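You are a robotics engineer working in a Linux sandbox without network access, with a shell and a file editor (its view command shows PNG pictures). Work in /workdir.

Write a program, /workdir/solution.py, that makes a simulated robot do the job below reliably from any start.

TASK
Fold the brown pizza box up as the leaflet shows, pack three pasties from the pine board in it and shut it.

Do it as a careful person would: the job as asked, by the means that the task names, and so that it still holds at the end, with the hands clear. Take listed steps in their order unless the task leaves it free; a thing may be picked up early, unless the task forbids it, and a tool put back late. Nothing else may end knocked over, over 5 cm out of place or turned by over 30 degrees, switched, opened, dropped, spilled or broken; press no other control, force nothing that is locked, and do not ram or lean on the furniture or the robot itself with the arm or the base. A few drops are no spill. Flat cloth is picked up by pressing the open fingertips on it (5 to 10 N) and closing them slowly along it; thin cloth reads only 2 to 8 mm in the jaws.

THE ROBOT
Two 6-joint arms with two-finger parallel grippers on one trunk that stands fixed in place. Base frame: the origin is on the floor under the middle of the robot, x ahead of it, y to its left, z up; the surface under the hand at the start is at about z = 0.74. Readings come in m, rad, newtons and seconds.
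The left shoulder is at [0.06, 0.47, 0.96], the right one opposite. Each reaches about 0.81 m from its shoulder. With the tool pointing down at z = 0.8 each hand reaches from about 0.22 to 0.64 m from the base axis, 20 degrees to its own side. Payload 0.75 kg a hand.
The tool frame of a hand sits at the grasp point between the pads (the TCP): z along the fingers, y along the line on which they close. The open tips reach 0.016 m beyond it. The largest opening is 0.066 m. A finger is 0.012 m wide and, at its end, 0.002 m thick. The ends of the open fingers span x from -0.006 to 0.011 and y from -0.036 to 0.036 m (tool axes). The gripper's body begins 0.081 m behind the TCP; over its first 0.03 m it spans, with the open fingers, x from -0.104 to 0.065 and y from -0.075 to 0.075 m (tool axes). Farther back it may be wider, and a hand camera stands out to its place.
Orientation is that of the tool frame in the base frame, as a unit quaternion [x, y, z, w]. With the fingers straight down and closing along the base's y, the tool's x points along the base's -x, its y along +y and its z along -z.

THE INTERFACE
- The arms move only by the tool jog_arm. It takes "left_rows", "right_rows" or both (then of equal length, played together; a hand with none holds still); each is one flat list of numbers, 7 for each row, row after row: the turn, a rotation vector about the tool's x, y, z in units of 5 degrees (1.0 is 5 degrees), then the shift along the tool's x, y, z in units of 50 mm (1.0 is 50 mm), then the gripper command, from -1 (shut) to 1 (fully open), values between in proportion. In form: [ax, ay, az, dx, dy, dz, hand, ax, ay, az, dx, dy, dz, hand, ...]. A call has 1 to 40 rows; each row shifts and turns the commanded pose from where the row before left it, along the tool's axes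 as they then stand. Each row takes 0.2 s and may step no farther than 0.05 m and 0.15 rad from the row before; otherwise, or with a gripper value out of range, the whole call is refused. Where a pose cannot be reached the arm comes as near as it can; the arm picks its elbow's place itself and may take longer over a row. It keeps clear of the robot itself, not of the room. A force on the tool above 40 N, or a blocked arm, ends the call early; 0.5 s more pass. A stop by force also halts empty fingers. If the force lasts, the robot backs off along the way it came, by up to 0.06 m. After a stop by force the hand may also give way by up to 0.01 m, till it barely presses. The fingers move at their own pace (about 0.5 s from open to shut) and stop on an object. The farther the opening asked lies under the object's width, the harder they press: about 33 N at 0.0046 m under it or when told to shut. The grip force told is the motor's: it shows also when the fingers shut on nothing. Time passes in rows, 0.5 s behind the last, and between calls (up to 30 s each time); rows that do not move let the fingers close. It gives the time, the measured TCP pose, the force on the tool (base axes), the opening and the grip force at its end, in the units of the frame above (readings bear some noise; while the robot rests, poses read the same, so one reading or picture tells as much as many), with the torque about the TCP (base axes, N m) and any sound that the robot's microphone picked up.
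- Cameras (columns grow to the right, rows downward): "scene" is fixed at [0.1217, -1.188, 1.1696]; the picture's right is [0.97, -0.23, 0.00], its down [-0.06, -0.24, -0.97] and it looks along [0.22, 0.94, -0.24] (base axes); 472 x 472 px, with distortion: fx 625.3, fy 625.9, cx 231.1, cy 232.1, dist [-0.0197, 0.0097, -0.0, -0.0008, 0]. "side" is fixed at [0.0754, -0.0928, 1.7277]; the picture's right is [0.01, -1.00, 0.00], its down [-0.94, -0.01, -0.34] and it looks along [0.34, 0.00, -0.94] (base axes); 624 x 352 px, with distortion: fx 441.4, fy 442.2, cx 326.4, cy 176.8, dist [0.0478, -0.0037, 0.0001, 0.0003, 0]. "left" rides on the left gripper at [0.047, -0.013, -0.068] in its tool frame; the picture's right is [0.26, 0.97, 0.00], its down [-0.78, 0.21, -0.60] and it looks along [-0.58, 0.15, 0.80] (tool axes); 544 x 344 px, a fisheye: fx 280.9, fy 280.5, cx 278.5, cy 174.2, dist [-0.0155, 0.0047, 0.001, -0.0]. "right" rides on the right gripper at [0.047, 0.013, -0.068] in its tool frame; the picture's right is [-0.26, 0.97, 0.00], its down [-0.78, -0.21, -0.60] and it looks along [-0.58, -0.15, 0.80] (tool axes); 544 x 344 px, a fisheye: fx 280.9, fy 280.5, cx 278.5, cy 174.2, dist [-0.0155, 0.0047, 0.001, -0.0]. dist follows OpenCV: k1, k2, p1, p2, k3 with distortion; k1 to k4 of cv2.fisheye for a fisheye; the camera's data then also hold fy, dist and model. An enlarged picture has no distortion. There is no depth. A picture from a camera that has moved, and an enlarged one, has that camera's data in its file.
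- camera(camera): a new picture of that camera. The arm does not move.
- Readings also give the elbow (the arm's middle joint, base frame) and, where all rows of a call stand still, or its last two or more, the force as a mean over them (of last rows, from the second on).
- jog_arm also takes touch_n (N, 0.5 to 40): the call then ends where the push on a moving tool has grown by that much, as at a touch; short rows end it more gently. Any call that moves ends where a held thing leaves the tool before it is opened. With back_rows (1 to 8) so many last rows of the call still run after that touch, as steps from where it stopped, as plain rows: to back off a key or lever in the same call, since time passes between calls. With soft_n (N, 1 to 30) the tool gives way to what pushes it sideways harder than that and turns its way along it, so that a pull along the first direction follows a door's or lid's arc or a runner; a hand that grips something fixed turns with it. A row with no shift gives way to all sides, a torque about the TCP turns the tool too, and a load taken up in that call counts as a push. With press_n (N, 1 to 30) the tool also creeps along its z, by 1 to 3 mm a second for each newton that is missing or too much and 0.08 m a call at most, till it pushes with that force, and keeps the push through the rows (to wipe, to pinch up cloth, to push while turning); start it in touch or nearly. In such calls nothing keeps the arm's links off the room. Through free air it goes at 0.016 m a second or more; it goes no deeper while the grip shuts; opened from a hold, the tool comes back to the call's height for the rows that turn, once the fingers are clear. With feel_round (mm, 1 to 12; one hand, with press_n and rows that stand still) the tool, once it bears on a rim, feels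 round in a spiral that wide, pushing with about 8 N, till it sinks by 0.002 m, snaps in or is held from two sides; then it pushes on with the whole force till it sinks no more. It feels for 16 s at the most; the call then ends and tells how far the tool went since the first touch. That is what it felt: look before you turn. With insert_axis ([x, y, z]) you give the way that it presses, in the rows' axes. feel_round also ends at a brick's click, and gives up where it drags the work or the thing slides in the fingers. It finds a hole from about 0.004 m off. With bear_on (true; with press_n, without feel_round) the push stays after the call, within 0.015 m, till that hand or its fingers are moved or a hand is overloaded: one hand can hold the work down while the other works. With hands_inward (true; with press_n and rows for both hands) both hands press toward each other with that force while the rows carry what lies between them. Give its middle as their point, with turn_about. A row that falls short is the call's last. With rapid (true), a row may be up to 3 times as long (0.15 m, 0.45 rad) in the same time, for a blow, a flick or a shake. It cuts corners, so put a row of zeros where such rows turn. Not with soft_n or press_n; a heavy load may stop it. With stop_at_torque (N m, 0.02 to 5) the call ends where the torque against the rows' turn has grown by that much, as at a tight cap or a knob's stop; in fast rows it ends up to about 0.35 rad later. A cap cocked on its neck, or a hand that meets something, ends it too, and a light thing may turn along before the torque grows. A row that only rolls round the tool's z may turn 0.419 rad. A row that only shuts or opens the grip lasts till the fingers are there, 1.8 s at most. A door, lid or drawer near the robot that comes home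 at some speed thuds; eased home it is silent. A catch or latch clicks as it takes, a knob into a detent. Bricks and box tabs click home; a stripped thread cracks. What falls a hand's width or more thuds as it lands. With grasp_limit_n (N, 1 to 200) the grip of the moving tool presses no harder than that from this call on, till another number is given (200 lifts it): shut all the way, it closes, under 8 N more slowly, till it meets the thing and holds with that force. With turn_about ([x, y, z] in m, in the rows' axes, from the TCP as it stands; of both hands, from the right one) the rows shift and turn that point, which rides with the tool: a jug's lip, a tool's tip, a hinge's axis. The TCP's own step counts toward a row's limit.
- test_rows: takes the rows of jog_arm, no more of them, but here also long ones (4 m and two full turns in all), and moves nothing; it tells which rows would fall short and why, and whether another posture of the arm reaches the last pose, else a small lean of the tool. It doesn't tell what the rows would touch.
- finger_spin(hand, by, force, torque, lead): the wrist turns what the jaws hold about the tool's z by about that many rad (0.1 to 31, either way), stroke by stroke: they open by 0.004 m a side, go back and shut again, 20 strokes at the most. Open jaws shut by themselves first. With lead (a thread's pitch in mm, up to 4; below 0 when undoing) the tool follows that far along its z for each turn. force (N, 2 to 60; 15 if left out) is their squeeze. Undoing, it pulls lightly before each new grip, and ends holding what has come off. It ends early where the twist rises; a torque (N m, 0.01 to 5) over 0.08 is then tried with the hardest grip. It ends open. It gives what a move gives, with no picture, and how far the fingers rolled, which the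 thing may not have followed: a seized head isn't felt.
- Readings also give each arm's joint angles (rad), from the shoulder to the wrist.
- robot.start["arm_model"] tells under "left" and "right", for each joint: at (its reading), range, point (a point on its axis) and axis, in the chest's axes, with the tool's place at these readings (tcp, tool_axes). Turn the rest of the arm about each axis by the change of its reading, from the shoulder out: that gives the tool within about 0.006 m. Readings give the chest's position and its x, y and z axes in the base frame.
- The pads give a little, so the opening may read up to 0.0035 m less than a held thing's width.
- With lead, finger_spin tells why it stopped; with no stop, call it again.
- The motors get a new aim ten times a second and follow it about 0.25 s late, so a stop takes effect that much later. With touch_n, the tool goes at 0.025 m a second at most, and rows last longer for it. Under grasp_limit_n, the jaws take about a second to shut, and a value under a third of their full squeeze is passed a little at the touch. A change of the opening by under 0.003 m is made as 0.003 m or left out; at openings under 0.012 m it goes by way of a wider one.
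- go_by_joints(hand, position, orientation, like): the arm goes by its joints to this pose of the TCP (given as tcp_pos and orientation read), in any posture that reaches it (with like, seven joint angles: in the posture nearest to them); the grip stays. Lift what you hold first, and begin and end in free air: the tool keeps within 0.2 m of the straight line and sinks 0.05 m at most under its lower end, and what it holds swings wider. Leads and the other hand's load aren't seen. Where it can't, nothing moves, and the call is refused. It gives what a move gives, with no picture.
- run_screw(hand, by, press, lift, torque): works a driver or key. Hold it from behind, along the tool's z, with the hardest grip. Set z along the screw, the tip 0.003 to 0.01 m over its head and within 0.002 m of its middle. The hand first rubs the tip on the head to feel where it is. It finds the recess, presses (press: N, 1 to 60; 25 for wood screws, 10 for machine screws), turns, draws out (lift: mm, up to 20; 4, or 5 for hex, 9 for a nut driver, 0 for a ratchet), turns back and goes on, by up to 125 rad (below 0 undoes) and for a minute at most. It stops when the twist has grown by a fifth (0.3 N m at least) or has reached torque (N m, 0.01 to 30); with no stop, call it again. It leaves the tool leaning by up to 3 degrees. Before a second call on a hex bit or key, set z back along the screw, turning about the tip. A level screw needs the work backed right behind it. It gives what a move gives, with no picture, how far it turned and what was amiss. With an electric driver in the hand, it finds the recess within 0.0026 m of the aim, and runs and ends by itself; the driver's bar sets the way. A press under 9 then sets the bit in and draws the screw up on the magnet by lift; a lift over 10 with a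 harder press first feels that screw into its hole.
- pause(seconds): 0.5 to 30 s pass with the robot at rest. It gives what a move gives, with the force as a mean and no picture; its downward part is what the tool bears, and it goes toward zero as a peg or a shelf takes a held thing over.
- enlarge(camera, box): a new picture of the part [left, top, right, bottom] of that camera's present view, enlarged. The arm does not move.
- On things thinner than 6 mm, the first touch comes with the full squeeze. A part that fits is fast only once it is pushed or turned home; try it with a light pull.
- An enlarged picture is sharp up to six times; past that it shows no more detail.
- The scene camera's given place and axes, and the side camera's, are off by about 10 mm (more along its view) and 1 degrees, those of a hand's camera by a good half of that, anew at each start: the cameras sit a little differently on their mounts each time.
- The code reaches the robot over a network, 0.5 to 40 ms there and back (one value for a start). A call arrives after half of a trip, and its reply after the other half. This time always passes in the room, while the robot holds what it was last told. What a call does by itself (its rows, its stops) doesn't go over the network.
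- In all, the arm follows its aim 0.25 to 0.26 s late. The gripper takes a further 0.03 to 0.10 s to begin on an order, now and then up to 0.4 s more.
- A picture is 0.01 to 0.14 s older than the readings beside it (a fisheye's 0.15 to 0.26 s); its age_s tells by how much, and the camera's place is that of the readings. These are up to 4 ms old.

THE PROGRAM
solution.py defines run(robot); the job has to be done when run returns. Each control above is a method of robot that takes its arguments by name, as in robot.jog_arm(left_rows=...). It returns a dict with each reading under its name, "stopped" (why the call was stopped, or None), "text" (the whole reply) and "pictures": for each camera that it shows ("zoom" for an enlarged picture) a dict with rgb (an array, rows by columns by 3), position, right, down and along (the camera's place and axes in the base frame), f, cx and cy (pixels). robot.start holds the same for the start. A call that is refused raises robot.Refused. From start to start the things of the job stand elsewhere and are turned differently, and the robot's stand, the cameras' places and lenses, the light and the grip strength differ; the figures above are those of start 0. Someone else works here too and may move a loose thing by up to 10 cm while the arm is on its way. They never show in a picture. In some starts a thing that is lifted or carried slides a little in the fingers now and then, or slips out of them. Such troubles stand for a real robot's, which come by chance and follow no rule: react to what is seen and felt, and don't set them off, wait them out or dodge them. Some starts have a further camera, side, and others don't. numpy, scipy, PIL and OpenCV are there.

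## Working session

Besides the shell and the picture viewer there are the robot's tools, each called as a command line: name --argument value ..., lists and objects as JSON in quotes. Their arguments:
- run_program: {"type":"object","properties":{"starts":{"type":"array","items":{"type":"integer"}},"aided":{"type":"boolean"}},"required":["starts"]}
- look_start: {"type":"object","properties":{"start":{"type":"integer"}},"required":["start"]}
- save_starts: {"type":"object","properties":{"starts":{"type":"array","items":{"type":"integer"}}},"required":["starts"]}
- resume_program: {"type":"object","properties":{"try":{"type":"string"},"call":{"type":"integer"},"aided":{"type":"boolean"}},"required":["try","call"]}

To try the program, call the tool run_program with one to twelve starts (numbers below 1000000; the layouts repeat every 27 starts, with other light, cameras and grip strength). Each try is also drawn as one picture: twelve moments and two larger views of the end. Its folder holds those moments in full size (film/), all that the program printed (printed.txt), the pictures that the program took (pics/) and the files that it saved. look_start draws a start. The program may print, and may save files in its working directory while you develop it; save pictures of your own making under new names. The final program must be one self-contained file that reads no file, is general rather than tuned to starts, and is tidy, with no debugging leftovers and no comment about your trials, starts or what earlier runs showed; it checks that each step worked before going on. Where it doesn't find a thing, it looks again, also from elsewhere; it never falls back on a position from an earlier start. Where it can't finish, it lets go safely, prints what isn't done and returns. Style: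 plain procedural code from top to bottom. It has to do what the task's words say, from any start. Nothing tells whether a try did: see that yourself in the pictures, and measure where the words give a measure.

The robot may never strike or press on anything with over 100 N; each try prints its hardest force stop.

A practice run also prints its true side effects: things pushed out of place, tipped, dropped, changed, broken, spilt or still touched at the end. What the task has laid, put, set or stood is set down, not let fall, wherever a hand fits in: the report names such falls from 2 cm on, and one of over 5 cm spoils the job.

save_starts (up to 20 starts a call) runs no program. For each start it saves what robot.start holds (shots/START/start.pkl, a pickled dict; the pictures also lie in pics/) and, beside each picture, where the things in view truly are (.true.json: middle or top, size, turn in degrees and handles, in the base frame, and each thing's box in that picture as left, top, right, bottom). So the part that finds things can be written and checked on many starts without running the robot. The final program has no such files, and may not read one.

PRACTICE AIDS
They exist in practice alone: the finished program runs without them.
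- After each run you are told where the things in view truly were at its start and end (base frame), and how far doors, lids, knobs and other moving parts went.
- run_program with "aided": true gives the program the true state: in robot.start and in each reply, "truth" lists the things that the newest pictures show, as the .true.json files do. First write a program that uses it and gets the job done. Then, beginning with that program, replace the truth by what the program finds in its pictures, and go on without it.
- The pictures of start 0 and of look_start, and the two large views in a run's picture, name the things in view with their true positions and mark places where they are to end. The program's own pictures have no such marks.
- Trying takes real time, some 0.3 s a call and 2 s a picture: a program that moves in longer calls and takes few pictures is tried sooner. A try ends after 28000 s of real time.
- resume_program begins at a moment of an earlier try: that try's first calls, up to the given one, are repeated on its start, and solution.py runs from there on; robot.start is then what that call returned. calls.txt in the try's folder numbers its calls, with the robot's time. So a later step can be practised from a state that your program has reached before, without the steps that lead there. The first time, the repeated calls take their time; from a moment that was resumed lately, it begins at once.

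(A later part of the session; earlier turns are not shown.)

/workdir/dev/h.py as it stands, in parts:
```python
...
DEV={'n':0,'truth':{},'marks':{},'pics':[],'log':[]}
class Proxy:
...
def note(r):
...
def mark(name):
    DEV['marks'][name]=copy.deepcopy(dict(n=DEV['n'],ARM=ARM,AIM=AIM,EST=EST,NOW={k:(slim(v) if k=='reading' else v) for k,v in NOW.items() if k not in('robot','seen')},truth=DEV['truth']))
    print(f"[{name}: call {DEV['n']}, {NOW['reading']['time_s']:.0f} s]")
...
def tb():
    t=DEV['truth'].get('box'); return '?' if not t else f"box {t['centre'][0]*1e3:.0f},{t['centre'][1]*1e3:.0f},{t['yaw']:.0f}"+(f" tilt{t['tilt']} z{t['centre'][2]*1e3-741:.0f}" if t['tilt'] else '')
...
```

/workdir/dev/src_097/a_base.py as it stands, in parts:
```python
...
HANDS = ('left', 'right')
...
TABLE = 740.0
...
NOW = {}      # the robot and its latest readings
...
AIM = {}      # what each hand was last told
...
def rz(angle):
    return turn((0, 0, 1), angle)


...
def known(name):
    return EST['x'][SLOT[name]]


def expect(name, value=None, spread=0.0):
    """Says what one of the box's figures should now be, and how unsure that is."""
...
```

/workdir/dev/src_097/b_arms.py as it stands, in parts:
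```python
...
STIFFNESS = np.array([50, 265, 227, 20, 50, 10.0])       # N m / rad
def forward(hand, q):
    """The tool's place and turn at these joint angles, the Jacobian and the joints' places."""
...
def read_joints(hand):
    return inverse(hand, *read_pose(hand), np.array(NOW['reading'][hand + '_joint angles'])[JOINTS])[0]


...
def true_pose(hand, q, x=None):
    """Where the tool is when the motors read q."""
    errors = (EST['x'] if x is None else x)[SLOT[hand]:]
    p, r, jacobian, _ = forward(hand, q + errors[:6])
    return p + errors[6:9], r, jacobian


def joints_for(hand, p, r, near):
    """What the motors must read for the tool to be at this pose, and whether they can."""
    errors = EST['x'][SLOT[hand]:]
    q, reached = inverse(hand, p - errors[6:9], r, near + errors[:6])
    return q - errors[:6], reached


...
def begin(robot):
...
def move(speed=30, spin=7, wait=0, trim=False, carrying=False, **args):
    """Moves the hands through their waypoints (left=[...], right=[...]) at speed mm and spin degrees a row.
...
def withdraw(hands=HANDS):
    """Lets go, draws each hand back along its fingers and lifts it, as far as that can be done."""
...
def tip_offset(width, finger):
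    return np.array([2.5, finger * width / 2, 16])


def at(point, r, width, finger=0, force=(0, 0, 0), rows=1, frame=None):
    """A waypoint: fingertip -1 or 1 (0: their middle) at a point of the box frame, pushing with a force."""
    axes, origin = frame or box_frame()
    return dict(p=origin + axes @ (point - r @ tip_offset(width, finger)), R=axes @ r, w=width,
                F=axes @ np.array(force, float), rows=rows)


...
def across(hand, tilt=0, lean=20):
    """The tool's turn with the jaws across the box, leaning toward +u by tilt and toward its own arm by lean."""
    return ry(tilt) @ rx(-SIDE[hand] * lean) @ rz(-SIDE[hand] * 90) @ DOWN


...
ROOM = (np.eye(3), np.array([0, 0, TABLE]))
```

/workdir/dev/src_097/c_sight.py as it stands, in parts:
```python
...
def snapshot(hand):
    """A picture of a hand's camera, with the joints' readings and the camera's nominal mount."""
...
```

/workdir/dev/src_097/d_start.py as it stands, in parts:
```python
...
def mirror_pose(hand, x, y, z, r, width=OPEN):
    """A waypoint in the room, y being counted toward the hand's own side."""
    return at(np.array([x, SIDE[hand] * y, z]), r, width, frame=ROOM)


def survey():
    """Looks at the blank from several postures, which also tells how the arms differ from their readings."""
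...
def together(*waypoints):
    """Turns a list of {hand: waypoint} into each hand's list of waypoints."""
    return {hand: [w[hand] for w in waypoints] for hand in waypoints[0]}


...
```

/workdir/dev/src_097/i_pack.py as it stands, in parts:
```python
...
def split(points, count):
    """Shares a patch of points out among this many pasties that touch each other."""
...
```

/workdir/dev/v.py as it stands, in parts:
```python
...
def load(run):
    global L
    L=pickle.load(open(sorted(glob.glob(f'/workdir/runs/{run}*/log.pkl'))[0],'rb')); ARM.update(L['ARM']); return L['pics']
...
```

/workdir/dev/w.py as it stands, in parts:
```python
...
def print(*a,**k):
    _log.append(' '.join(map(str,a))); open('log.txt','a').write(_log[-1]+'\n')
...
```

```bash
cd /workdir; ls shots | head -3; cat > dev/comp.py <<'E'
import pickle,glob,numpy as np
exec(open('/workdir/dev/h.py').read())
class R: pass
r=R(); r.start=pickle.load(open(sorted(glob.glob('/workdir/shots/*/start.pkl'))[0],'rb')); begin(r)
def C(hand,p,R_):
    w=at(np.array(p,float),R_,0,frame=ROOM); q,ok=joints_for(hand,w['p'],w['R'],AIM[hand]['q'])
    J=forward(hand,q)[2][:3]/1000
    return J@np.diag(1/STIFFNESS)@J.T*1000,ok,q
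np.set_printoptions(precision=2)
for x in (300,360,430,500,560):
    for tilt,lean in ((0,0),(10,0),(18,0),(26,0),(34,0),(18,15),(26,15),(18,-15)):
        c,ok,q=C('left',(x,250,3),across('left',tilt,lean))
        print(x,tilt,lean,ok,'czz %.2f czx/czz %.2f czy/czz %.2f cxx %.2f'%(c[2,2],c[2,0]/c[2,2],c[2,1]/c[2,2],c[0,0]),q)
E
python dev/comp.py; cat dev/sl.py | head -20
```

```text
0
1
10
300 0 0 True czz 0.51 czx/czz 0.80 czy/czz -0.75 cxx 2.25 [ 0.75  0.39  2.2  -0.    0.55 -0.82]
300 10 0 True czz 0.52 czx/czz 0.52 czy/czz -0.65 cxx 2.42 [ 0.68  0.46  2.08  0.16  0.75 -1.02]
300 18 0 True czz 0.56 czx/czz 0.25 czy/czz -0.61 cxx 2.43 [ 0.63  0.52  1.99  0.23  0.9  -1.11]
300 26 0 True czz 0.64 czx/czz 0.03 czy/czz -0.57 cxx 2.36 [ 0.59  0.6   1.88  0.28  1.06 -1.17]
300 34 0 True czz 0.73 czx/czz -0.10 czy/czz -0.54 cxx 2.24 [ 0.55  0.68  1.78  0.32  1.22 -1.21]
300 18 15 True czz 0.60 czx/czz 0.35 czy/czz -0.79 cxx 2.45 [ 0.5   0.48  2.12  0.56  0.78 -1.48]
300 26 15 True czz 0.67 czx/czz 0.16 czy/czz -0.77 cxx 2.37 [ 0.47  0.56  2.01  0.55  0.94 -1.45]
300 18 -15 True czz 0.60 czx/czz 0.19 czy/czz -0.21 cxx 2.60 [ 0.74  0.61  1.84  0.01  1.1  -0.88]
360 0 0 True czz 0.67 czx/czz 0.76 czy/czz -0.56 cxx 2.41 [ 0.64  0.48  2.01 -0.    0.65 -0.93]
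360 10 0 True czz 0.68 czx/czz 0.51 czy/czz -0.52 cxx 2.50 [ 0.58  0.56  1.88  0.13  0.86 -1.08]
360 18 0 True czz 0.72 czx/czz 0.29 czy/czz -0.51 cxx 2.47 [ 0.55  0.63  1.76  0.19  1.03 -1.15]
360 26 0 True czz 0.80 czx/czz 0.11 czy/czz -0.50 cxx 2.37 [ 0.51  0.71  1.65  0.23  1.2  -1.19]
360 34 0 True czz 0.89 czx/czz -0.00 czy/czz -0.48 cxx 2.23 [ 0.49  0.8   1.52  0.27  1.37 -1.21]
360 18 15 True czz 0.77 czx/czz 0.37 czy/czz -0.70 cxx 2.45 [ 0.43  0.58  1.89  0.48  0.9  -1.44]
360 26 15 True czz 0.85 czx/czz 0.21 czy/czz -0.70 cxx 2.34 [ 0.4   0.66  1.78  0.48  1.07 -1.42]
360 18 -15 True czz 0.75 czx/czz 0.28 czy/czz -0.16 cxx 2.65 [ 0.65  0.71  1.62 -0.03  1.21 -0.95]
430 0 0 True czz 0.90 czx/czz 0.68 czy/czz -0.41 cxx 2.50 [ 0.54  0.61  1.75 -0.    0.78 -1.03]
430 10 0 True czz 0.91 czx/czz 0.47 czy/czz -0.40 cxx 2.52 [ 0.5   0.69  1.59  0.1   1.01 -1.13]
430 18 0 True czz 0.95 czx/czz 0.30 czy/czz -0.41 cxx 2.45 [ 0.47  0.78  1.45  0.15  1.2  -1.18]
430 26 0 True czz 1.02 czx/czz 0.16 czy/czz -0.41 cxx 2.32 [ 0.45  0.87  1.3   0.19  1.39 -1.2 ]
430 34 0 True czz 1.12 czx/czz 0.06 czy/czz -0.40 cxx 2.15 [ 0.43  0.98  1.14  0.23  1.58 -1.21]
430 18 15 True czz 1.03 czx/czz 0.35 czy/czz -0.61 cxx 2.39 [ 0.37  0.73  1.58  0.41  1.07 -1.41]
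430 26 15 True czz 1.11 czx/czz 0.22 czy/czz -0.61 cxx 2.27 [ 0.35  0.82  1.45  0.42  1.25 -1.37]
430 18 -15 True czz 0.98 czx/czz 0.32 czy/czz -0.09 cxx 2.61 [ 0.57  0.87  1.3  -0.06  1.38 -1.02]
500 0 0 True czz 1.18 czx/czz 0.59 czy/czz -0.30 cxx 2.51 [ 0.47  0.76  1.44 -0.    0.94 -1.1 ]
500 10 0 True czz 1.18 czx/czz 0.42 czy/czz -0.31 cxx 2.47 [ 0.44  0.87  1.23  0.08  1.2  -1.17]
500 18 0 True czz 1.22 czx/czz 0.28 czy/czz -0.32 cxx 2.36 [ 0.41  0.98  1.03  0.13  1.42 -1.19]
500 26 0 True czz 1.30 czx/czz 0.16 czy/czz -0.32 cxx 2.19 [ 0.4   1.12  0.79  0.17  1.65 -1.2 ]
500 34 0 False czz 1.40 czx/czz 0.06 czy/czz -0.27 cxx 1.93 [ 0.38  1.37  0.34  0.23  1.99 -1.16]
500 18 15 True czz 1.34 czx/czz 0.30 czy/czz -0.53 cxx 2.29 [ 0.32  0.91  1.2   0.36  1.27 -1.36]
500 26 15 True czz 1.43 czx/czz 0.20 czy/czz -0.52 cxx 2.14 [ 0.3   1.03  1.    0.38  1.48 -1.31]
500 18 -15 True czz 1.25 czx/czz 0.31 czy/czz -0.03 cxx 2.46 [ 0.5   1.1   0.82 -0.08  1.62 -1.1 ]
560 0 0 True czz 1.45 czx/czz 0.51 czy/czz -0.23 cxx 2.45 [ 0.42  0.94  1.08 -0.    1.12 -1.15]
560 10 0 True czz 1.46 czx/czz 0.35 czy/czz -0.24 cxx 2.35 [ 0.39  1.1   0.76  0.07  1.44 -1.19]
560 18 0 False czz 1.48 czx/czz 0.20 czy/czz -0.23 cxx 2.11 [ 0.37  1.42  0.15  0.12  1.87 -1.18]
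560 26 0 False czz 1.41 czx/czz 0.14 czy/czz -0.24 cxx 1.95 [ 0.36  1.34  0.35  0.15  1.88 -1.2 ]
560 34 0 False czz 1.38 czx/czz 0.07 czy/czz -0.22 cxx 1.71 [ 0.34  1.41  0.24  0.19  2.05 -1.2 ]
560 18 15 True czz 1.64 czx/czz 0.23 czy/czz -0.45 cxx 2.14 [ 0.29  1.17  0.67  0.34  1.53 -1.3 ]
560 26 15 False czz 1.66 czx/czz 0.12 czy/czz -0.41 cxx 1.92 [ 0.28  1.41  0.21  0.38  1.86 -1.19]
560 18 -15 False czz 1.40 czx/czz 0.24 czy/czz 0.01 cxx 2.06 [ 0.46  1.47  0.07 -0.11  2.   -1.18]
# short log: sl.py run [first mark regex]
import sys,re,glob
for d in sorted(glob.glob(f'/workdir/runs/{sys.argv[1]}*')):
    print('==',d.split('/')[-1]); t=open(d+'/log.txt').read()
    if len(sys.argv)>2:
        m=re.search(sys.argv[2],t); t=t[t.rfind('\n',0,m.start())+1:] if m else ''
    last={}
    for l in t.split('\n'):
        if l.startswith('   true'):
            now=dict(re.findall(r'(\w+)=(-?\d+)',l)); l='  T '+' '.join(f'{k}={v}' for k,v in now.items() if abs(int(v)-int(last.get(k,0)))>2)+l[l.index(' box'):]; last=now
        if l.startswith('   sees'): l=l[:l.index('true')]
        l=re.sub(r'\[(\S+)#(\d+): call (\d+), \d+ s\]',r'[\1#\2 \3]',l).replace(', ',',').replace('     est',' E')
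        print(l[:170],end='\n' if not l.startswith('[') or ' T ' in l else ' ')
```

```bash
cd /workdir; cat > solution.py <<'E'
exec(open('/workdir/dev/h.py').read()); exec(open('/workdir/dev/w.py').read())
DEV['quiet']=1
import builtins
def stroke(step, force):
    spots = {'left': np.array([0, 230, 0]), 'right': np.array([0, -60, 0])}
    here = np.array([known('x'), known('y'), known('yaw')])
    start, end = [(rz(p[2]), np.array([*p[:2], TABLE])) for p in (here, here + step)]
    ways = {h: end[0] @ spot + end[1] - start[0] @ spot - start[1] for h, spot in spots.items()}
    reach = max((axes @ spots['left'] + origin)[0] for axes, origin in (start, end))
    turns = {'left': across('left', np.interp(reach, (440, 560), (18, 0)), 0), 'right': across('right')}
    def tips(z, frame, push=0, drag=0, rows=1):
        return {h: dict(at(spot + [0, 0, z], turns[h], 0, frame=frame, rows=rows),
                        F=push * (drag * ways[h] / max(np.linalg.norm(ways[h]), 10) - [0, 0, 1]))
                for h, spot in spots.items()}
    def show(t):
        p,r,_=true_pose('left',read_joints('left')); q=p+r@tip_offset(0,0)
        builtins.print(t,(q-[0,0,740]).round(1),np.round(NOW['reading']['left_force']),'dq',np.round((AIM['left']['q']-read_joints('left'))*1000),np.round(NOW['reading']['right_force']),tb(),DEV['truth'].get('lid'),DEV['truth'].get('back'))
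    builtins.print(step,ways)
    move(**together(tips(70, start), tips(20, start)), wait=1, trim=True); show('above'); mark('above')
    move(**together(tips(3, start), tips(3, start, force, rows=2), tips(3, start, force, 0.6)), speed=8, spin=2); show('down')
    for t in (.25,.5,.75,1):
        p=here+t*step
        move(**together(tips(3, (rz(p[2]), np.array([*p[:2], TABLE])), force, 0.6)), speed=8, spin=2); show(t)
    raise SystemError
E
```

```text
(no output)
```

run_program --starts '[503,510]' --aided true

```text
start 503: the program ran to its end; ended at 26 s after 21 calls; force stops 0; side effects: oven box is still touched; oven box lid is still touched; picture: runs/098_start503/film.png
truly, at the start (base frame, m): brown pizza box middle [0.398, 0.023, 0.741], turned 18.0 degrees; pasty middle [0.471, -0.305, 0.764], turned -99.0 degrees; brown pizza box inside top [0.397, 0.024, 0.743], turned 18.0 degrees; pasty middle [0.551, -0.311, 0.764], turned -91.0 degrees; pasty middle [0.391, -0.299, 0.764], turned -88.0 degrees; brown pizza box left side middle [0.287, -0.012, 0.741], turned to 0.0 degrees (shut 90.0, open 0.0); brown pizza box left back ear middle [0.251, 0.102, 0.741], turned to 0.0 degrees (shut 90.0, open 0.0); brown pizza box back wall middle [0.361, 0.138, 0.741], turned to -0.0 degrees (shut 90.0, open 0.0); brown pizza box left front ear middle [0.325, -0.129, 0.741], turned to -0.0 degrees (shut 90.0, open 0.0); pine board middle [0.471, -0.305, 0.746], turned -94.0 degrees; brown pizza box front wall middle [0.434, -0.093, 0.741], turned to -0.0 degrees (shut 90.0, open 0.0); brown pizza box left lid wing middle [0.224, 0.219, 0.741], turned to 0.0 degrees (shut 90.0, open 0.0); brown pizza box wall top middle [0.442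, -0.119, 0.741], turned to -0.0 degrees (shut 90.0, open 0.0); brown pizza box right side middle [0.508, 0.058, 0.741], turned to 0.0 degrees (shut 90.0, open 0.0); brown pizza box inner wall middle [0.451, -0.144, 0.741], turned to 0.0 degrees (shut 90.0, open 0.0); brown pizza box lid middle [0.326, 0.248, 0.741], turned to 0.0 degrees (shut 90.0, open 0.0)
truly, at the end (base frame, m): brown pizza box middle [0.448, 0.012, 0.741], turned 6.0 degrees; pasty middle [0.471, -0.305, 0.764], turned -99.0 degrees; brown pizza box inside top [0.447, 0.013, 0.743], turned 6.0 degrees; pasty middle [0.551, -0.311, 0.764], turned -91.0 degrees; pasty middle [0.391, -0.299, 0.764], turned -88.0 degrees; brown pizza box lid middle [0.422, 0.247, 0.741], turned to 0.0 degrees (shut 90.0, open 0.0); brown pizza box front wall middle [0.461, -0.108, 0.742], turned to 0.0 degrees (shut 90.0, open 0.0); brown pizza box wall top middle [0.464, -0.136, 0.742], turned to 0.0 degrees (shut 90.0, open 0.0); brown pizza box right lid wing middle [0.527, 0.261, 0.742], turned to 0.3 degrees (shut 90.0, open 0.0); brown pizza box inner wall middle [0.467, -0.162, 0.742], turned to 0.0 degrees (shut 90.0, open 0.0); brown pizza box back wall middle [0.435, 0.132, 0.741], turned to -0.0 degrees (shut 90.0, open 0.0); brown pizza box lid flap middle [0.41, 0.357, 0.742], turned to 0.4 degrees (shut 90.0, open 0.0); brown pizza box left lid wing middle [0.317, 0.238, 0.742], turned to 0.3 degrees (shut 90.0, open 0.0); brown pizza box left front ear middle [0.346, -0.122, 0.742], turned to 0.2 degrees (shut 90.0, open 0.0); brown pizza box right front ear middle [0.576, -0.098, 0.742], turned to 0.0 degrees (shut 90.0, open 0.0); brown pizza box left side middle [0.333, -0.001, 0.742], turned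 to 0.2 degrees (shut 90.0, open 0.0)
truly, parts that move: brown pizza box left side turns from 90 (shut) to 0 (open) degrees: 0 at the start, 0 to 0.2 on the way, 0.2 at the end; brown pizza box left back ear turns from 90 (shut) to 0 (open) degrees: 0 at the start, 0 to 0 on the way, 0 at the end; brown pizza box back wall turns from 90 (shut) to 0 (open) degrees: -0 at the start, -0 to -0 on the way, -0 at the end; brown pizza box left front ear turns from 90 (shut) to 0 (open) degrees: -0 at the start, -0 to 0.2 on the way, 0.2 at the end; brown pizza box front wall turns from 90 (shut) to 0 (open) degrees: -0 at the start, -0 to -0 on the way, 0 at the end; brown pizza box left lid wing turns from 90 (shut) to 0 (open) degrees: 0 at the start, 0 to 0.3 on the way, 0.3 at the end; brown pizza box wall top turns from 90 (shut) to 0 (open) degrees: -0 at the start, -0 to -0 on the way, 0 at the end; brown pizza box right side turns from 90 (shut) to 0 (open) degrees: 0 at the start, 0 to 0 on the way, 0 at the end
[ 33.3  -3.1 -16.6] {'left': array([99. ,  7.8,  0. ]), 'right': array([16.2, -6. ,  0. ])}
above [332.2 243.3  23. ] [ 1. -1.  3.] dq [  2.  11.  -8.  -3.  -3. -10.] [-4. -3.  2.] box 398,23,18 0.0 -0.0
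down [332.5 244.1   3.2] [-9.  2. 23.] dq [ 2.  3. -6.  3.  2. -4.] [-9. -2. 12.] box 399,23,18 0.0 -0.0
0.25 [357.7 243.2   3.5] [-12.  -0.  18.] dq [-12.   5.  -2.   9.  11.  -9.] [6. 8. 2.] box 415,17,16 0.0 -0.0
0.5 [383.  244.3   3.5] [-14.   2.  20.] dq [-13.   1.   4.   8.   7.  -7.] [6. 6. 2.] box 426,15,13 0.0 -0.0
0.75 [408.7 246.2   3.3] [-14.   3.  19.] dq [-11.   3.   0.   8.  13.  -1.] [6. 7. 2.] box 437,13,9 0.0 -0.0
1 [434.5 247.2   3.4] [-14.   3.  21.] dq [-7.  1.  4.  6.  9.  0.] [5. 5. 1.] box 448,12,6 0.0 -0.0

start 510: the program ran to its end; ended at 25 s after 21 calls; force stops 0; side effects: oven box is still touched; oven box lid is still touched; picture: runs/098_start510/film.png
truly, at the start (base frame, m): brown pizza box middle [0.438, -0.01, 0.741], turned 21.0 degrees; pasty middle [0.498, -0.332, 0.764], turned -91.0 degrees; brown pizza box inside top [0.438, -0.009, 0.743], turned 21.0 degrees; pasty middle [0.418, -0.326, 0.764], turned -99.0 degrees; pasty middle [0.338, -0.321, 0.764], turned -88.0 degrees; pine board middle [0.418, -0.326, 0.746], turned -94.0 degrees; brown pizza box left side middle [0.33, -0.053, 0.741], turned to 0.0 degrees (shut 90.0, open 0.0); brown pizza box left back ear middle [0.287, 0.059, 0.741], turned to 0.0 degrees (shut 90.0, open 0.0); brown pizza box back wall middle [0.394, 0.102, 0.741], turned to -0.0 degrees (shut 90.0, open 0.0); brown pizza box left front ear middle [0.375, -0.167, 0.741], turned to -0.0 degrees (shut 90.0, open 0.0); brown pizza box left lid wing middle [0.252, 0.174, 0.741], turned to 0.0 degrees (shut 90.0, open 0.0); brown pizza box inner wall middle [0.502, -0.174, 0.741], turned to 0.0 degrees (shut 90.0, open 0.0); brown pizza box front wall middle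 [0.482, -0.123, 0.741], turned to -0.0 degrees (shut 90.0, open 0.0); brown pizza box lid middle [0.352, 0.21, 0.741], turned to 0.0 degrees (shut 90.0, open 0.0); brown pizza box wall top middle [0.492, -0.148, 0.741], turned to -0.0 degrees (shut 90.0, open 0.0); brown pizza box right side middle [0.546, 0.032, 0.741], turned to 0.0 degrees (shut 90.0, open 0.0)
truly, at the end (base frame, m): brown pizza box middle [0.447, 0.01, 0.741], turned 8.0 degrees; pasty middle [0.498, -0.332, 0.764], turned -91.0 degrees; brown pizza box inside top [0.447, 0.011, 0.743], turned 8.0 degrees; pasty middle [0.418, -0.326, 0.764], turned -99.0 degrees; pasty middle [0.338, -0.321, 0.764], turned -88.0 degrees; brown pizza box lid middle [0.416, 0.244, 0.741], turned to 0.0 degrees (shut 90.0, open 0.0); brown pizza box front wall middle [0.463, -0.11, 0.742], turned to 0.0 degrees (shut 90.0, open 0.0); brown pizza box right lid wing middle [0.52, 0.261, 0.742], turned to 0.5 degrees (shut 90.0, open 0.0); brown pizza box left side middle [0.332, -0.006, 0.742], turned to 0.1 degrees (shut 90.0, open 0.0); brown pizza box wall top middle [0.466, -0.137, 0.742], turned to -0.0 degrees (shut 90.0, open 0.0); brown pizza box back wall middle [0.431, 0.129, 0.741], turned to -0.0 degrees (shut 90.0, open 0.0); brown pizza box lid flap middle [0.401, 0.354, 0.742], turned to 0.4 degrees (shut 90.0, open 0.0); brown pizza box left front ear middle [0.349, -0.127, 0.742], turned to 0.0 degrees (shut 90.0, open 0.0); brown pizza box left lid wing middle [0.31, 0.233, 0.742], turned to 0.3 degrees (shut 90.0, open 0.0); brown pizza box inner wall middle [0.47, -0.164, 0.742], turned to -0.0 degrees (shut 90.0, open 0.0); brown pizza box right side middle [0.561, 0.025, 0.742], turned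 to 0.1 degrees (shut 90.0, open 0.0)
truly, parts that move: brown pizza box left side turns from 90 (shut) to 0 (open) degrees: 0 at the start, 0 to 0.1 on the way, 0.1 at the end; brown pizza box left back ear turns from 90 (shut) to 0 (open) degrees: 0 at the start, 0 to 0 on the way, 0 at the end; brown pizza box back wall turns from 90 (shut) to 0 (open) degrees: -0 at the start, -0 to -0 on the way, -0 at the end; brown pizza box left front ear turns from 90 (shut) to 0 (open) degrees: -0 at the start, -0 to -0 on the way, 0 at the end; brown pizza box left lid wing turns from 90 (shut) to 0 (open) degrees: 0 at the start, 0 to 0.3 on the way, 0.3 at the end; brown pizza box inner wall turns from 90 (shut) to 0 (open) degrees: 0 at the start, 0 to 0 on the way, -0 at the end; brown pizza box front wall turns from 90 (shut) to 0 (open) degrees: -0 at the start, -0 to -0 on the way, 0 at the end; brown pizza box lid turns from 90 (shut) to 0 (open) degrees: 0 at the start, 0 to 0 on the way, 0 at the end
[ -0.8  25.4 -18.6] {'left': array([72.1, 40.7,  0. ]), 'right': array([-19.8,  21.5,   0. ])}
above [357.  206.7  21.6] [1. 0. 3.] dq [ -0.   8.  -6.   5.   4. -10.] [-0. -1.  1.] box 438,-10,21 0.0 -0.0
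down [355.2 208.4   2.5] [-8. -2. 20.] dq [ 1.  2. -6.  6. -3.  3.] [ -4. -12.  12.] box 439,-11,21 0.0 -0.0
0.25 [375.6 221.6   2.7] [-11.   0.  16.] dq [ 1.  2. -3. 18.  2.  7.] [8. 2. 3.] box 442,-4,18 0.0 -0.0
0.5 [393.2 231.5   2.7] [-12.   2.  16.] dq [-3.  3. -4. 20.  5.  3.] [9. 4. 2.] box 444,1,14 0.0 -0.0
0.75 [412.  241.1   2.7] [-11.   0.  16.] dq [ 0.  2. -3. 15.  5. 10.] [8. 5. 2.] box 445,6,11 0.0 -0.0
1 [429.8 247.8   2.7] [-12.   1.  15.] dq [-5.  3. -5. 19.  7. -2.] [8. 4. 3.] box 447,10,8 0.0 -0.0
```

```bash
cd /workdir; cat > solution.py <<'E'
exec(open('/workdir/dev/h.py').read()); exec(open('/workdir/dev/w.py').read())
DEV['quiet']=1
import builtins
def show(t):
    p,r,_=true_pose('left',read_joints('left')); q=p+r@tip_offset(0,0)
    builtins.print(t,(q-[0,0,740]).round(1),np.round(NOW['reading']['left_force']),'dq',np.round((AIM['left']['q']-read_joints('left'))*1000),np.round(NOW['reading']['right_force']),tb())
def stroke(step, force, speed=8, left=1, tilt=18):
    spots = {'left': np.array([0, 230, 0]), 'right': np.array([0, -60, 0])}
    here = np.array([known('x'), known('y'), known('yaw')])
    start, end = [(rz(p[2]), np.array([*p[:2], TABLE])) for p in (here, here + step)]
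    ways = {h: end[0] @ spot + end[1] - start[0] @ spot - start[1] for h, spot in spots.items()}
    reach = max((axes @ spots['left'] + origin)[0] for axes, origin in (start, end))
    turns = {'left': across('left', np.interp(reach, (440, 560), (tilt, 0)), 0), 'right': across('right')}
    def tips(z, frame, push=0, drag=0, rows=1):
        return {h: dict(at(spot + [0, 0, z], turns[h], 0, frame=frame, rows=rows),
                        F=(left if h=='left' else 1)*push * (drag * ways[h] / max(np.linalg.norm(ways[h]), 10) - [0, 0, 1]))
                for h, spot in spots.items()}
    move(**together(tips(70, start), tips(20, start)), wait=1, trim=True)
    move(**together(tips(3, start), tips(3, start, force, rows=2), tips(3, start, force, 0.6),
                    tips(3, end, force, 0.6)), speed=speed, spin=2); show((speed,left,tilt))
    move(**together(tips(3, end), tips(25, end)), speed=15)
def sync():
    t=DEV['truth']['box']
    move(**{h: [mirror_pose(h, 400, 170, 130, across(h, 0, 5))] for h in HANDS}, wait=2, trim=True); snapshot('right'); t=DEV['truth']['box']
    for n,v in zip(('x','y','yaw'),(t['centre'][0]*1e3,t['centre'][1]*1e3,t['yaw'])): expect(n,v)
@guarded
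def run(robot):
    note(robot.start); begin(Proxy(robot)); survey()
    for v in ((8,1,18),(8,.5,18),(5,1,18),(8,1,26),(8,.5,26),(8,1,18)):
        for goal in ((433,20,0),(398,23,18)):
            step=np.array(goal)-[known('x'),known('y'),known('yaw')]
            try: stroke(step,7,*v)
            except Trouble as t: builtins.print(v,str(t)[:70]); withdraw()
            sync()
E
```

```text
(no output)
```

run_program --starts '[503,422]' --aided true

```text
start 503: the program ran to its end; ended at 144 s after 80 calls; force stops 1, the hardest at 40 N; side effects: none; picture: runs/099_start503/film.png
truly, at the start (base frame, m): brown pizza box middle [0.398, 0.023, 0.741], turned 18.0 degrees; pasty middle [0.471, -0.305, 0.764], turned -99.0 degrees; brown pizza box inside top [0.397, 0.024, 0.743], turned 18.0 degrees; pasty middle [0.551, -0.311, 0.764], turned -91.0 degrees; pasty middle [0.391, -0.299, 0.764], turned -88.0 degrees; brown pizza box left side middle [0.287, -0.012, 0.741], turned to 0.0 degrees (shut 90.0, open 0.0); brown pizza box left back ear middle [0.251, 0.102, 0.741], turned to 0.0 degrees (shut 90.0, open 0.0); brown pizza box back wall middle [0.361, 0.138, 0.741], turned to -0.0 degrees (shut 90.0, open 0.0); brown pizza box left front ear middle [0.325, -0.129, 0.741], turned to -0.0 degrees (shut 90.0, open 0.0); pine board middle [0.471, -0.305, 0.746], turned -94.0 degrees; brown pizza box front wall middle [0.434, -0.093, 0.741], turned to -0.0 degrees (shut 90.0, open 0.0); brown pizza box left lid wing middle [0.224, 0.219, 0.741], turned to 0.0 degrees (shut 90.0, open 0.0); brown pizza box wall top middle [0.442, -0.119, 0.741], turned to -0.0 degrees (shut 90.0, open 0.0); brown pizza box right side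 middle [0.508, 0.058, 0.741], turned to 0.0 degrees (shut 90.0, open 0.0); brown pizza box inner wall middle [0.451, -0.144, 0.741], turned to 0.0 degrees (shut 90.0, open 0.0); brown pizza box lid middle [0.326, 0.248, 0.741], turned to 0.0 degrees (shut 90.0, open 0.0)
truly, at the end (base frame, m): brown pizza box middle [0.403, 0.026, 0.742], turned 15.0 degrees; pasty middle [0.471, -0.305, 0.764], turned -99.0 degrees; brown pizza box inside top [0.402, 0.028, 0.743], turned 15.0 degrees; pasty middle [0.551, -0.311, 0.764], turned -91.0 degrees; pasty middle [0.391, -0.299, 0.764], turned -88.0 degrees; brown pizza box back wall middle [0.371, 0.143, 0.742], turned to -0.0 degrees (shut 90.0, open 0.0); brown pizza box inner wall middle [0.448, -0.143, 0.742], turned to 0.0 degrees (shut 90.0, open 0.0); brown pizza box wall top middle [0.441, -0.117, 0.742], turned to 0.0 degrees (shut 90.0, open 0.0); brown pizza box left front ear middle [0.323, -0.122, 0.742], turned to 0.0 degrees (shut 90.0, open 0.0); brown pizza box front wall middle [0.434, -0.091, 0.742], turned to 0.0 degrees (shut 90.0, open 0.0); brown pizza box right back ear middle [0.483, 0.172, 0.742], turned to 0.1 degrees (shut 90.0, open 0.0); brown pizza box lid middle [0.341, 0.254, 0.741], turned to 0.0 degrees (shut 90.0, open 0.0); brown pizza box right lid wing middle [0.443, 0.285, 0.742], turned to 0.5 degrees (shut 90.0, open 0.0); brown pizza box left back ear middle [0.26, 0.112, 0.742], turned to 0.1 degrees (shut 90.0, open 0.0); pine board middle [0.471, -0.305, 0.746], turned -94.0 degrees; brown pizza box right side middle [0.515, 0.056, 0.742], turned to 0.2 degrees (shut 90.0, open 0.0)
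truly, parts that move: brown pizza box left side turns from 90 (shut) to 0 (open) degrees: 0 at the start, 0 to 0.2 on the way, 0.2 at the end; brown pizza box left back ear turns from 90 (shut) to 0 (open) degrees: 0 at the start, 0 to 0.1 on the way, 0.1 at the end; brown pizza box back wall turns from 90 (shut) to 0 (open) degrees: -0 at the start, -0 to -0 on the way, -0 at the end; brown pizza box left front ear turns from 90 (shut) to 0 (open) degrees: -0 at the start, -0 to -0 on the way, 0 at the end; brown pizza box front wall turns from 90 (shut) to 0 (open) degrees: -0 at the start, -0 to 0.1 on the way, 0 at the end; brown pizza box left lid wing turns from 90 (shut) to 0 (open) degrees: 0 at the start, 0 to 0.7 on the way, 0.7 at the end; brown pizza box wall top turns from 90 (shut) to 0 (open) degrees: -0 at the start, -0 to -0 on the way, 0 at the end; brown pizza box right side turns from 90 (shut) to 0 (open) degrees: 0 at the start, 0 to 0.2 on the way, 0.2 at the end
(8, 1, 18) stopped in row 17 (left hand): the force on the tool passed its limit 
(8, 1, 18) [324.7 240.4   3.9] [ 8. -3.  5.] dq [ -7.  -1.   5.   4. -13.  -4.] [8. 6. 3.] box 402,23,17
(8, 0.5, 18) [432.  245.3   3.8] [-9.  3.  8.] dq [-10.   3.  -1.  -3.   6.   3.] [6. 7. 2.] box 444,11,7
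(8, 0.5, 18) [329.6 241.1   3.8] [ 8. -2.  5.] dq [ 2.  1.  3. -0.  3. -1.] [7. 4. 3.] box 405,24,15
(5, 1, 18) [439.6 252.6   4. ] [-9.  1.  8.] dq [ 6.  1.  8. 14.  7.  4.] [ 4.  5. -0.] box 445,13,4
(5, 1, 18) [324.7 237.5   3.7] [ 7. -2.  4.] dq [-14.   1.   2.   1.   1.  -3.] [-1. -2.  3.] box 394,22,13
(8, 1, 26) [436.5 251.7   4.1] [-11.   2.  10.] dq [ 0.  6. -1. 14. 10. -8.] [-7. -4. 10.] box 440,17,5
(8, 1, 26) [325.2 238.9   4. ] [ 8. -2.  4.] dq [-10.   1.   3.   1.  -5.   5.] [ 5.  4. -1.] box 396,26,14
(8, 0.5, 26) [434.  249.4   3.9] [-11.   4.  11.] dq [-1.  5. -3.  2.  6.  4.] [5. 6. 5.] box 441,18,6
(8, 0.5, 26) [331.1 238.1   4. ] [ 6. -1.  1.] dq [-3. -4. 17.  0. -4.  1.] [9. 4. 3.] box 403,29,13
(8, 1, 18) [438.5 251.1   3.7] [-10.   3.  11.] dq [ 2. -4. 14. 13. -0. -3.] [4. 6. 2.] box 445,14,4
(8, 1, 18) [321.3 239.1   3.9] [ 8. -3.  4.] dq [-12.   3.  -5.  -4.  -6.   0.] [2. 2. 3.] box 402,26,15

start 422: the program ran to its end; ended at 143 s after 80 calls; force stops 1, the hardest at 40 N; side effects: none; picture: runs/099_start422/film.png
truly, at the start (base frame, m): brown pizza box middle [0.398, 0.023, 0.741], turned 18.0 degrees; pasty middle [0.471, -0.305, 0.764], turned -99.0 degrees; brown pizza box inside top [0.397, 0.024, 0.743], turned 18.0 degrees; pasty middle [0.551, -0.311, 0.764], turned -91.0 degrees; pasty middle [0.391, -0.299, 0.764], turned -88.0 degrees; brown pizza box left side middle [0.287, -0.012, 0.741], turned to 0.0 degrees (shut 90.0, open 0.0); brown pizza box front wall middle [0.434, -0.093, 0.741], turned to -0.0 degrees (shut 90.0, open 0.0); brown pizza box left front ear middle [0.325, -0.129, 0.741], turned to -0.0 degrees (shut 90.0, open 0.0); brown pizza box back wall middle [0.361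, 0.138, 0.741], turned to -0.0 degrees (shut 90.0, open 0.0); brown pizza box left back ear middle [0.251, 0.102, 0.741], turned to 0.0 degrees (shut 90.0, open 0.0); brown pizza box wall top middle [0.442, -0.119, 0.741], turned to -0.0 degrees (shut 90.0, open 0.0); brown pizza box right side middle [0.508, 0.058, 0.741], turned to 0.0 degrees (shut 90.0, open 0.0); brown pizza box inner wall middle [0.451, -0.144, 0.741], turned to 0.0 degrees (shut 90.0, open 0.0); brown pizza box right front ear middle [0.545, -0.059, 0.741], turned to -0.0 degrees (shut 90.0, open 0.0); brown pizza box right back ear middle [0.471, 0.172, 0.741], turned to 0.0 degrees (shut 90.0, open 0.0); pine board middle [0.471, -0.305, 0.746], turned -94.0 degrees
truly, at the end (base frame, m): brown pizza box middle [0.401, 0.026, 0.741], turned 14.0 degrees; pasty middle [0.471, -0.305, 0.764], turned -99.0 degrees; brown pizza box inside top [0.4, 0.027, 0.743], turned 14.0 degrees; pasty middle [0.551, -0.311, 0.764], turned -91.0 degrees; pasty middle [0.391, -0.299, 0.764], turned -88.0 degrees; brown pizza box back wall middle [0.372, 0.143, 0.741], turned to -0.0 degrees (shut 90.0, open 0.0); brown pizza box inner wall middle [0.442, -0.144, 0.742], turned to -0.0 degrees (shut 90.0, open 0.0); brown pizza box wall top middle [0.436, -0.118, 0.742], turned to 0.0 degrees (shut 90.0, open 0.0); brown pizza box right back ear middle [0.484, 0.17, 0.742], turned to 0.1 degrees (shut 90.0, open 0.0); brown pizza box front wall middle [0.429, -0.092, 0.742], turned to 0.0 degrees (shut 90.0, open 0.0); brown pizza box lid middle [0.345, 0.255, 0.741], turned to 0.0 degrees (shut 90.0, open 0.0); brown pizza box left front ear middle [0.318, -0.121, 0.742], turned to 0.0 degrees (shut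 90.0, open 0.0); brown pizza box right lid wing middle [0.447, 0.284, 0.742], turned to 0.5 degrees (shut 90.0, open 0.0); brown pizza box left back ear middle [0.26, 0.115, 0.742], turned to 0.1 degrees (shut 90.0, open 0.0); pine board middle [0.471, -0.305, 0.746], turned -94.0 degrees; brown pizza box right side middle [0.513, 0.053, 0.742], turned to 0.2 degrees (shut 90.0, open 0.0)
truly, parts that move: brown pizza box left side turns from 90 (shut) to 0 (open) degrees: 0 at the start, 0 to 0.2 on the way, 0.2 at the end; brown pizza box front wall turns from 90 (shut) to 0 (open) degrees: -0 at the start, -0 to -0 on the way, 0 at the end; brown pizza box left front ear turns from 90 (shut) to 0 (open) degrees: -0 at the start, -0 to -0 on the way, 0 at the end; brown pizza box back wall turns from 90 (shut) to 0 (open) degrees: -0 at the start, -0 to -0 on the way, -0 at the end; brown pizza box left back ear turns from 90 (shut) to 0 (open) degrees: 0 at the start, 0 to 0.1 on the way, 0.1 at the end; brown pizza box wall top turns from 90 (shut) to 0 (open) degrees: -0 at the start, -0 to -0 on the way, 0 at the end; brown pizza box right side turns from 90 (shut) to 0 (open) degrees: 0 at the start, 0 to 0.2 on the way, 0.2 at the end; brown pizza box inner wall turns from 90 (shut) to 0 (open) degrees: 0 at the start, 0 to 0 on the way, -0 at the end
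(8, 1, 18) stopped in row 16 (left hand): the force on the tool passed its limit 
(8, 1, 18) [325.4 241.5   3.4] [ 8. -1.  6.] dq [-2. -0.  1. -0. -6.  4.] [-2. -7.  9.] box 399,25,17
(8, 0.5, 18) [433.7 250.    3.5] [-9.  4.  7.] dq [-2.  3. -2.  6.  4. -7.] [5. 6. 2.] box 438,12,7
(8, 0.5, 18) [326.6 241.2   3.6] [ 7. -3. -1.] dq [-5.  0.  3.  8. -5. -7.] [-2. -8.  8.] box 402,26,12
(5, 1, 18) [438.2 251.6   3.6] [-10.   3.  12.] dq [ 4.  2.  3. 10. 11.  1.] [ 1.  1. -1.] box 447,13,4
(5, 1, 18) [324.2 239.3   3.4] [ 7. -2.  4.] dq [ -5.  -5.   7.  -7. -15.   3.] [6. 1. 6.] box 403,23,15
(8, 1, 26) [435.  251.4   3.5] [-12.   2.  14.] dq [-1.  8. -8. 13. 14. -0.] [3. 5. 6.] box 445,15,6
(8, 1, 26) [329.5 239.2   3.4] [9. 0. 8.] dq [-6. -2. 12.  8. -1. -4.] [4. 1. 4.] box 399,24,15
(8, 0.5, 26) [433.  251.3   3.6] [-9.  3.  5.] dq [ -2.   9. -13.  10.  12.  -1.] [4. 7. 4.] box 440,16,7
(8, 0.5, 26) [327.2 241.6   3.7] [ 8. -2.  1.] dq [-5.  2.  3. 10. -3. -2.] [8. 4. 3.] box 401,31,13
(8, 1, 18) [437.3 249.3   3.4] [-12.   4.  15.] dq [-1. -4. 14.  8.  0. -1.] [4. 6. 4.] box 444,12,4
(8, 1, 18) [324.7 240.1   3.4] [ 8. -1.  7.] dq [-8. -1.  3.  4. -8. -4.] [-2. -7.  8.] box 400,25,14
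```

```bash
cd /workdir; python - <<'E'
s=open('solution.py').read()
s=s.replace("""    for v in ((8,1,18),(8,.5,18),(5,1,18),(8,1,26),(8,.5,26),(8,1,18)):
        for goal in ((433,20,0),(398,23,18)):
""","""    for v in ((5,1,18),(8,1,18),(8,.5,18),(5,1,18),(8,1,26),(5,.6,18),(8,1,18)):
        for goal in ((433,20,0),(398,23,20)):
            if goal[2]==0:
                for x, y, z, tilt, lean in ((430, 170, 100, 25, 20), (390, 170, 70, 0, 10)):
                    move(**{h: [mirror_pose(h, x, y, z, across(h, tilt, lean))] for h in HANDS}, wait=2, trim=True)
""").replace("wait=1, trim=True)\n    move(**together(tips(3, start)","wait=1, trim=True)\n    if step[2]<0: show('above'); builtins.print('   bias',(AIM['left']['bias']*1000).round(),AIM['left']['heading'])\n    move(**together(tips(3, start)").replace("; show((speed,left,tilt))","\n    if step[2]<0: show((speed,left,tilt))")
open('solution.py','w').write(s)
E
```

```text
(no output)
```

run_program --starts '[503]' --aided true

```text
start 503: the program ran to its end; ended at 193 s after 99 calls; force stops 0; side effects: none; picture: runs/100_start503/film.png
truly, at the start (base frame, m): brown pizza box middle [0.398, 0.023, 0.741], turned 18.0 degrees; pasty middle [0.471, -0.305, 0.764], turned -99.0 degrees; brown pizza box inside top [0.397, 0.024, 0.743], turned 18.0 degrees; pasty middle [0.551, -0.311, 0.764], turned -91.0 degrees; pasty middle [0.391, -0.299, 0.764], turned -88.0 degrees; brown pizza box left side middle [0.287, -0.012, 0.741], turned to 0.0 degrees (shut 90.0, open 0.0); brown pizza box left back ear middle [0.251, 0.102, 0.741], turned to 0.0 degrees (shut 90.0, open 0.0); brown pizza box back wall middle [0.361, 0.138, 0.741], turned to -0.0 degrees (shut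 90.0, open 0.0); brown pizza box left front ear middle [0.325, -0.129, 0.741], turned to -0.0 degrees (shut 90.0, open 0.0); pine board middle [0.471, -0.305, 0.746], turned -94.0 degrees; brown pizza box front wall middle [0.434, -0.093, 0.741], turned to -0.0 degrees (shut 90.0, open 0.0); brown pizza box left lid wing middle [0.224, 0.219, 0.741], turned to 0.0 degrees (shut 90.0, open 0.0); brown pizza box wall top middle [0.442, -0.119, 0.741], turned to -0.0 degrees (shut 90.0, open 0.0); brown pizza box right side middle [0.508, 0.058, 0.741], turned to 0.0 degrees (shut 90.0, open 0.0); brown pizza box inner wall middle [0.451, -0.144, 0.741], turned to 0.0 degrees (shut 90.0, open 0.0); brown pizza box lid middle [0.326, 0.248, 0.741], turned to 0.0 degrees (shut 90.0, open 0.0)
truly, at the end (base frame, m): brown pizza box middle [0.404, 0.03, 0.742], turned 14.0 degrees; pasty middle [0.471, -0.305, 0.764], turned -99.0 degrees; brown pizza box inside top [0.404, 0.032, 0.743], turned 14.0 degrees; pasty middle [0.551, -0.311, 0.764], turned -91.0 degrees; pasty middle [0.391, -0.299, 0.764], turned -88.0 degrees; brown pizza box back wall middle [0.376, 0.147, 0.741], turned to -0.0 degrees (shut 90.0, open 0.0); brown pizza box inner wall middle [0.446, -0.14, 0.742], turned to -0.0 degrees (shut 90.0, open 0.0); brown pizza box wall top middle [0.44, -0.114, 0.742], turned to 0.0 degrees (shut 90.0, open 0.0); brown pizza box front wall middle [0.433, -0.087, 0.742], turned to 0.1 degrees (shut 90.0, open 0.0); brown pizza box right back ear middle [0.488, 0.174, 0.742], turned to 0.1 degrees (shut 90.0, open 0.0); brown pizza box left front ear middle [0.322, -0.117, 0.742], turned to 0.0 degrees (shut 90.0, open 0.0); brown pizza box lid middle [0.348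, 0.259, 0.741], turned to 0.0 degrees (shut 90.0, open 0.0); brown pizza box right lid wing middle [0.45, 0.288, 0.742], turned to 0.6 degrees (shut 90.0, open 0.0); brown pizza box left back ear middle [0.264, 0.119, 0.742], turned to 0.1 degrees (shut 90.0, open 0.0); pine board middle [0.471, -0.305, 0.746], turned -94.0 degrees; brown pizza box right side middle [0.517, 0.058, 0.742], turned to 0.3 degrees (shut 90.0, open 0.0)
truly, parts that move: brown pizza box left side turns from 90 (shut) to 0 (open) degrees: 0 at the start, 0 to 0.2 on the way, 0.2 at the end; brown pizza box left back ear turns from 90 (shut) to 0 (open) degrees: 0 at the start, 0 to 0.1 on the way, 0.1 at the end; brown pizza box back wall turns from 90 (shut) to 0 (open) degrees: -0 at the start, -0 to -0 on the way, -0 at the end; brown pizza box left front ear turns from 90 (shut) to 0 (open) degrees: -0 at the start, -0 to -0 on the way, 0 at the end; brown pizza box front wall turns from 90 (shut) to 0 (open) degrees: -0 at the start, -0 to 0.1 on the way, 0.1 at the end; brown pizza box left lid wing turns from 90 (shut) to 0 (open) degrees: 0 at the start, 0 to 0.9 on the way, 0.9 at the end; brown pizza box wall top turns from 90 (shut) to 0 (open) degrees: -0 at the start, -0 to -0 on the way, 0 at the end; brown pizza box right side turns from 90 (shut) to 0 (open) degrees: 0 at the start, 0 to 0.3 on the way, 0.3 at the end
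above [331.5 244.6  19.9] [ 2. -1.  2.] dq [  1.   7. -14.   0.   8. -10.] [1. 2. 2.] box 398,23,18
   bias [  2.  23.  -3.   0. -19.  -2.] [-1.  1.  1.  1. -1. -1.]
(5, 1, 18) [438.1 248.    3.3] [-12.   2.  16.] dq [-4. -4. 14. 12.  6. -2.] [2. 4. 4.] box 441,11,6
above [338.1 250.1  22.5] [ 1. -1.  2.] dq [ -1.   6.   2.  10.  -9. -14.] [2. 1. 3.] box 405,29,17
   bias [  2.  21.  10.   1. -28.   2.] [-1.  1.  1.  1. -1. -1.]
(8, 1, 18) [433.2 247.3   3.5] [-14.   3.  18.] dq [-9.  6. -6.  6. 13. -8.] [6. 8. 4.] box 445,14,6
above [339.2 251.3  20.3] [-1.  1.  2.] dq [  3.   5. -10.   0.   3.   1.] [1. 1. 2.] box 404,28,16
   bias [  3.  17.   9.   3. -26.   0.] [-1.  1.  1.  1. -1. -1.]
(8, 0.5, 18) [432.6 247.2   3.7] [-7.  1.  9.] dq [-4.  4. -4. -4.  9. -0.] [0. 3. 4.] box 444,11,7
above [353.4 253.9  21.8] [ 2. -0.  2.] dq [ 3.  7. -5.  7. -6. -6.] [-1. -2.  2.] box 406,27,13
   bias [  4.  20.   8.   0. -30.   5.] [-1.  1.  1.  1. -1. -1.]
(5, 1, 18) [437.1 248.    3.5] [-12.   3.  14.] dq [-6.  1.  6. 12. 12. -6.] [2. 3. 3.] box 447,13,5
above [340.2 251.8  19.3] [1. 0. 4.] dq [ 1.  2. -6.  5.  6. -8.] [-2. -3.  2.] box 404,29,16
   bias [  5.  21.   7.   6. -29.  -4.] [-1.  1.  1.  1. -1. -1.]
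(8, 1, 26) [434.5 247.1   3.7] [-13.   3.  17.] dq [-7.  4. -0.  4. 11. -4.] [5. 7. 2.] box 446,12,6
above [339.8 250.6  21. ] [ 1. -1.  3.] dq [ 7.  6. -7.  3. -0. -4.] [-1. -2.  2.] box 403,26,16
   bias [  8.  24.   3.   1. -27.   4.] [-1.  1.  1.  1. -1. -1.]
(5, 0.6, 18) [433.9 244.5   3.5] [-12.   3.  12.] dq [-9. -4. 11. -2.  0. -4.] [1. 1. 2.] box 447,9,6
above [357.1 254.7  19.2] [ 0. -1.  2.] dq [ 5. -0. -4. -2.  3. -5.] [-5. -5.  2.] box 405,28,12
   bias [  5.  19.   7.  -4. -27.   3.] [-1.  1.  1.  1. -1. -1.]
(8, 1, 18) [436.9 249.9   3.5] [-10.   3.  12.] dq [-3.  5. -1. 15. 16. -4.] [6. 6. 2.] box 444,14,4
```

```bash
cd /workdir; cat > dev/fm2.py <<'E'
import sys,pickle,glob,os,re,numpy as np,collections
res=collections.defaultdict(list)
for d in [d for r in sys.argv[1:] for d in sorted(glob.glob(f'/workdir/runs/{r}*'))]:
    if not os.path.exists(d+'/marks.pkl'): continue
    M=pickle.load(open(d+'/marks.pkl','rb')); L=pickle.load(open(d+'/log.pkl','rb'))['log']
    ms=sorted((m['n'],i,k.split('#')[0]) for i,(k,m) in enumerate(M.items()))
    top=collections.defaultdict(float)
    for e in L:
        k=[k for n,_,k in ms if n<e['n']][-1]
        for h in ('left','right'): top[k,h]=max(top[k,h],np.linalg.norm(e['r'][h+'_force']))
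    for k,v in top.items(): res[k].append(v)
for k,v in res.items():
    if max(v)>20: print(k,len(v),'median %.0f max %.0f'%(np.median(v),max(v)))
E
python dev/fm2.py 08 09
```

```text
('prise_wall10', 'left') 2 median 21 max 21
('prise_wall10', 'right') 2 median 24 max 26
('survey', 'left') 35 median 9 max 22
('fold_sides', 'left') 33 median 11 max 21
('prise_wall-1', 'left') 31 median 23 max 34
('prise_wall-1', 'right') 31 median 23 max 28
('sweep_wall-19', 'left') 34 median 24 max 30
('sweep_wall-19', 'right') 34 median 15 max 28
('prise_wall1', 'left') 31 median 22 max 23
('prise_wall1', 'right') 31 median 22 max 28
('sweep_wall19', 'right') 27 median 26 max 29
('sweep_wall-113', 'left') 2 median 21 max 23
('sweep_wall-113', 'right') 2 median 21 max 22
('close_front', 'left') 24 median 18 max 30
('lock_front', 'left') 24 median 17 max 30
('press_rim', 'right') 23 median 26 max 33
('raise_lid', 'right') 14 median 18 max 21
('roll_wing-1', 'right') 10 median 21 max 26
('roll_wing1', 'right') 9 median 20 max 24
('squeeze_wing-1', 'right') 10 median 30 max 34
('prise_wall-10', 'left') 2 median 29 max 30
('prise_wall-10', 'right') 2 median 24 max 24
('squeeze_wing1', 'right') 8 median 30 max 31
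('bend_flap', 'right') 7 median 23 max 25
('sweep_wall114', 'right') 4 median 26 max 28
('above', 'left') 2 median 23 max 25
```

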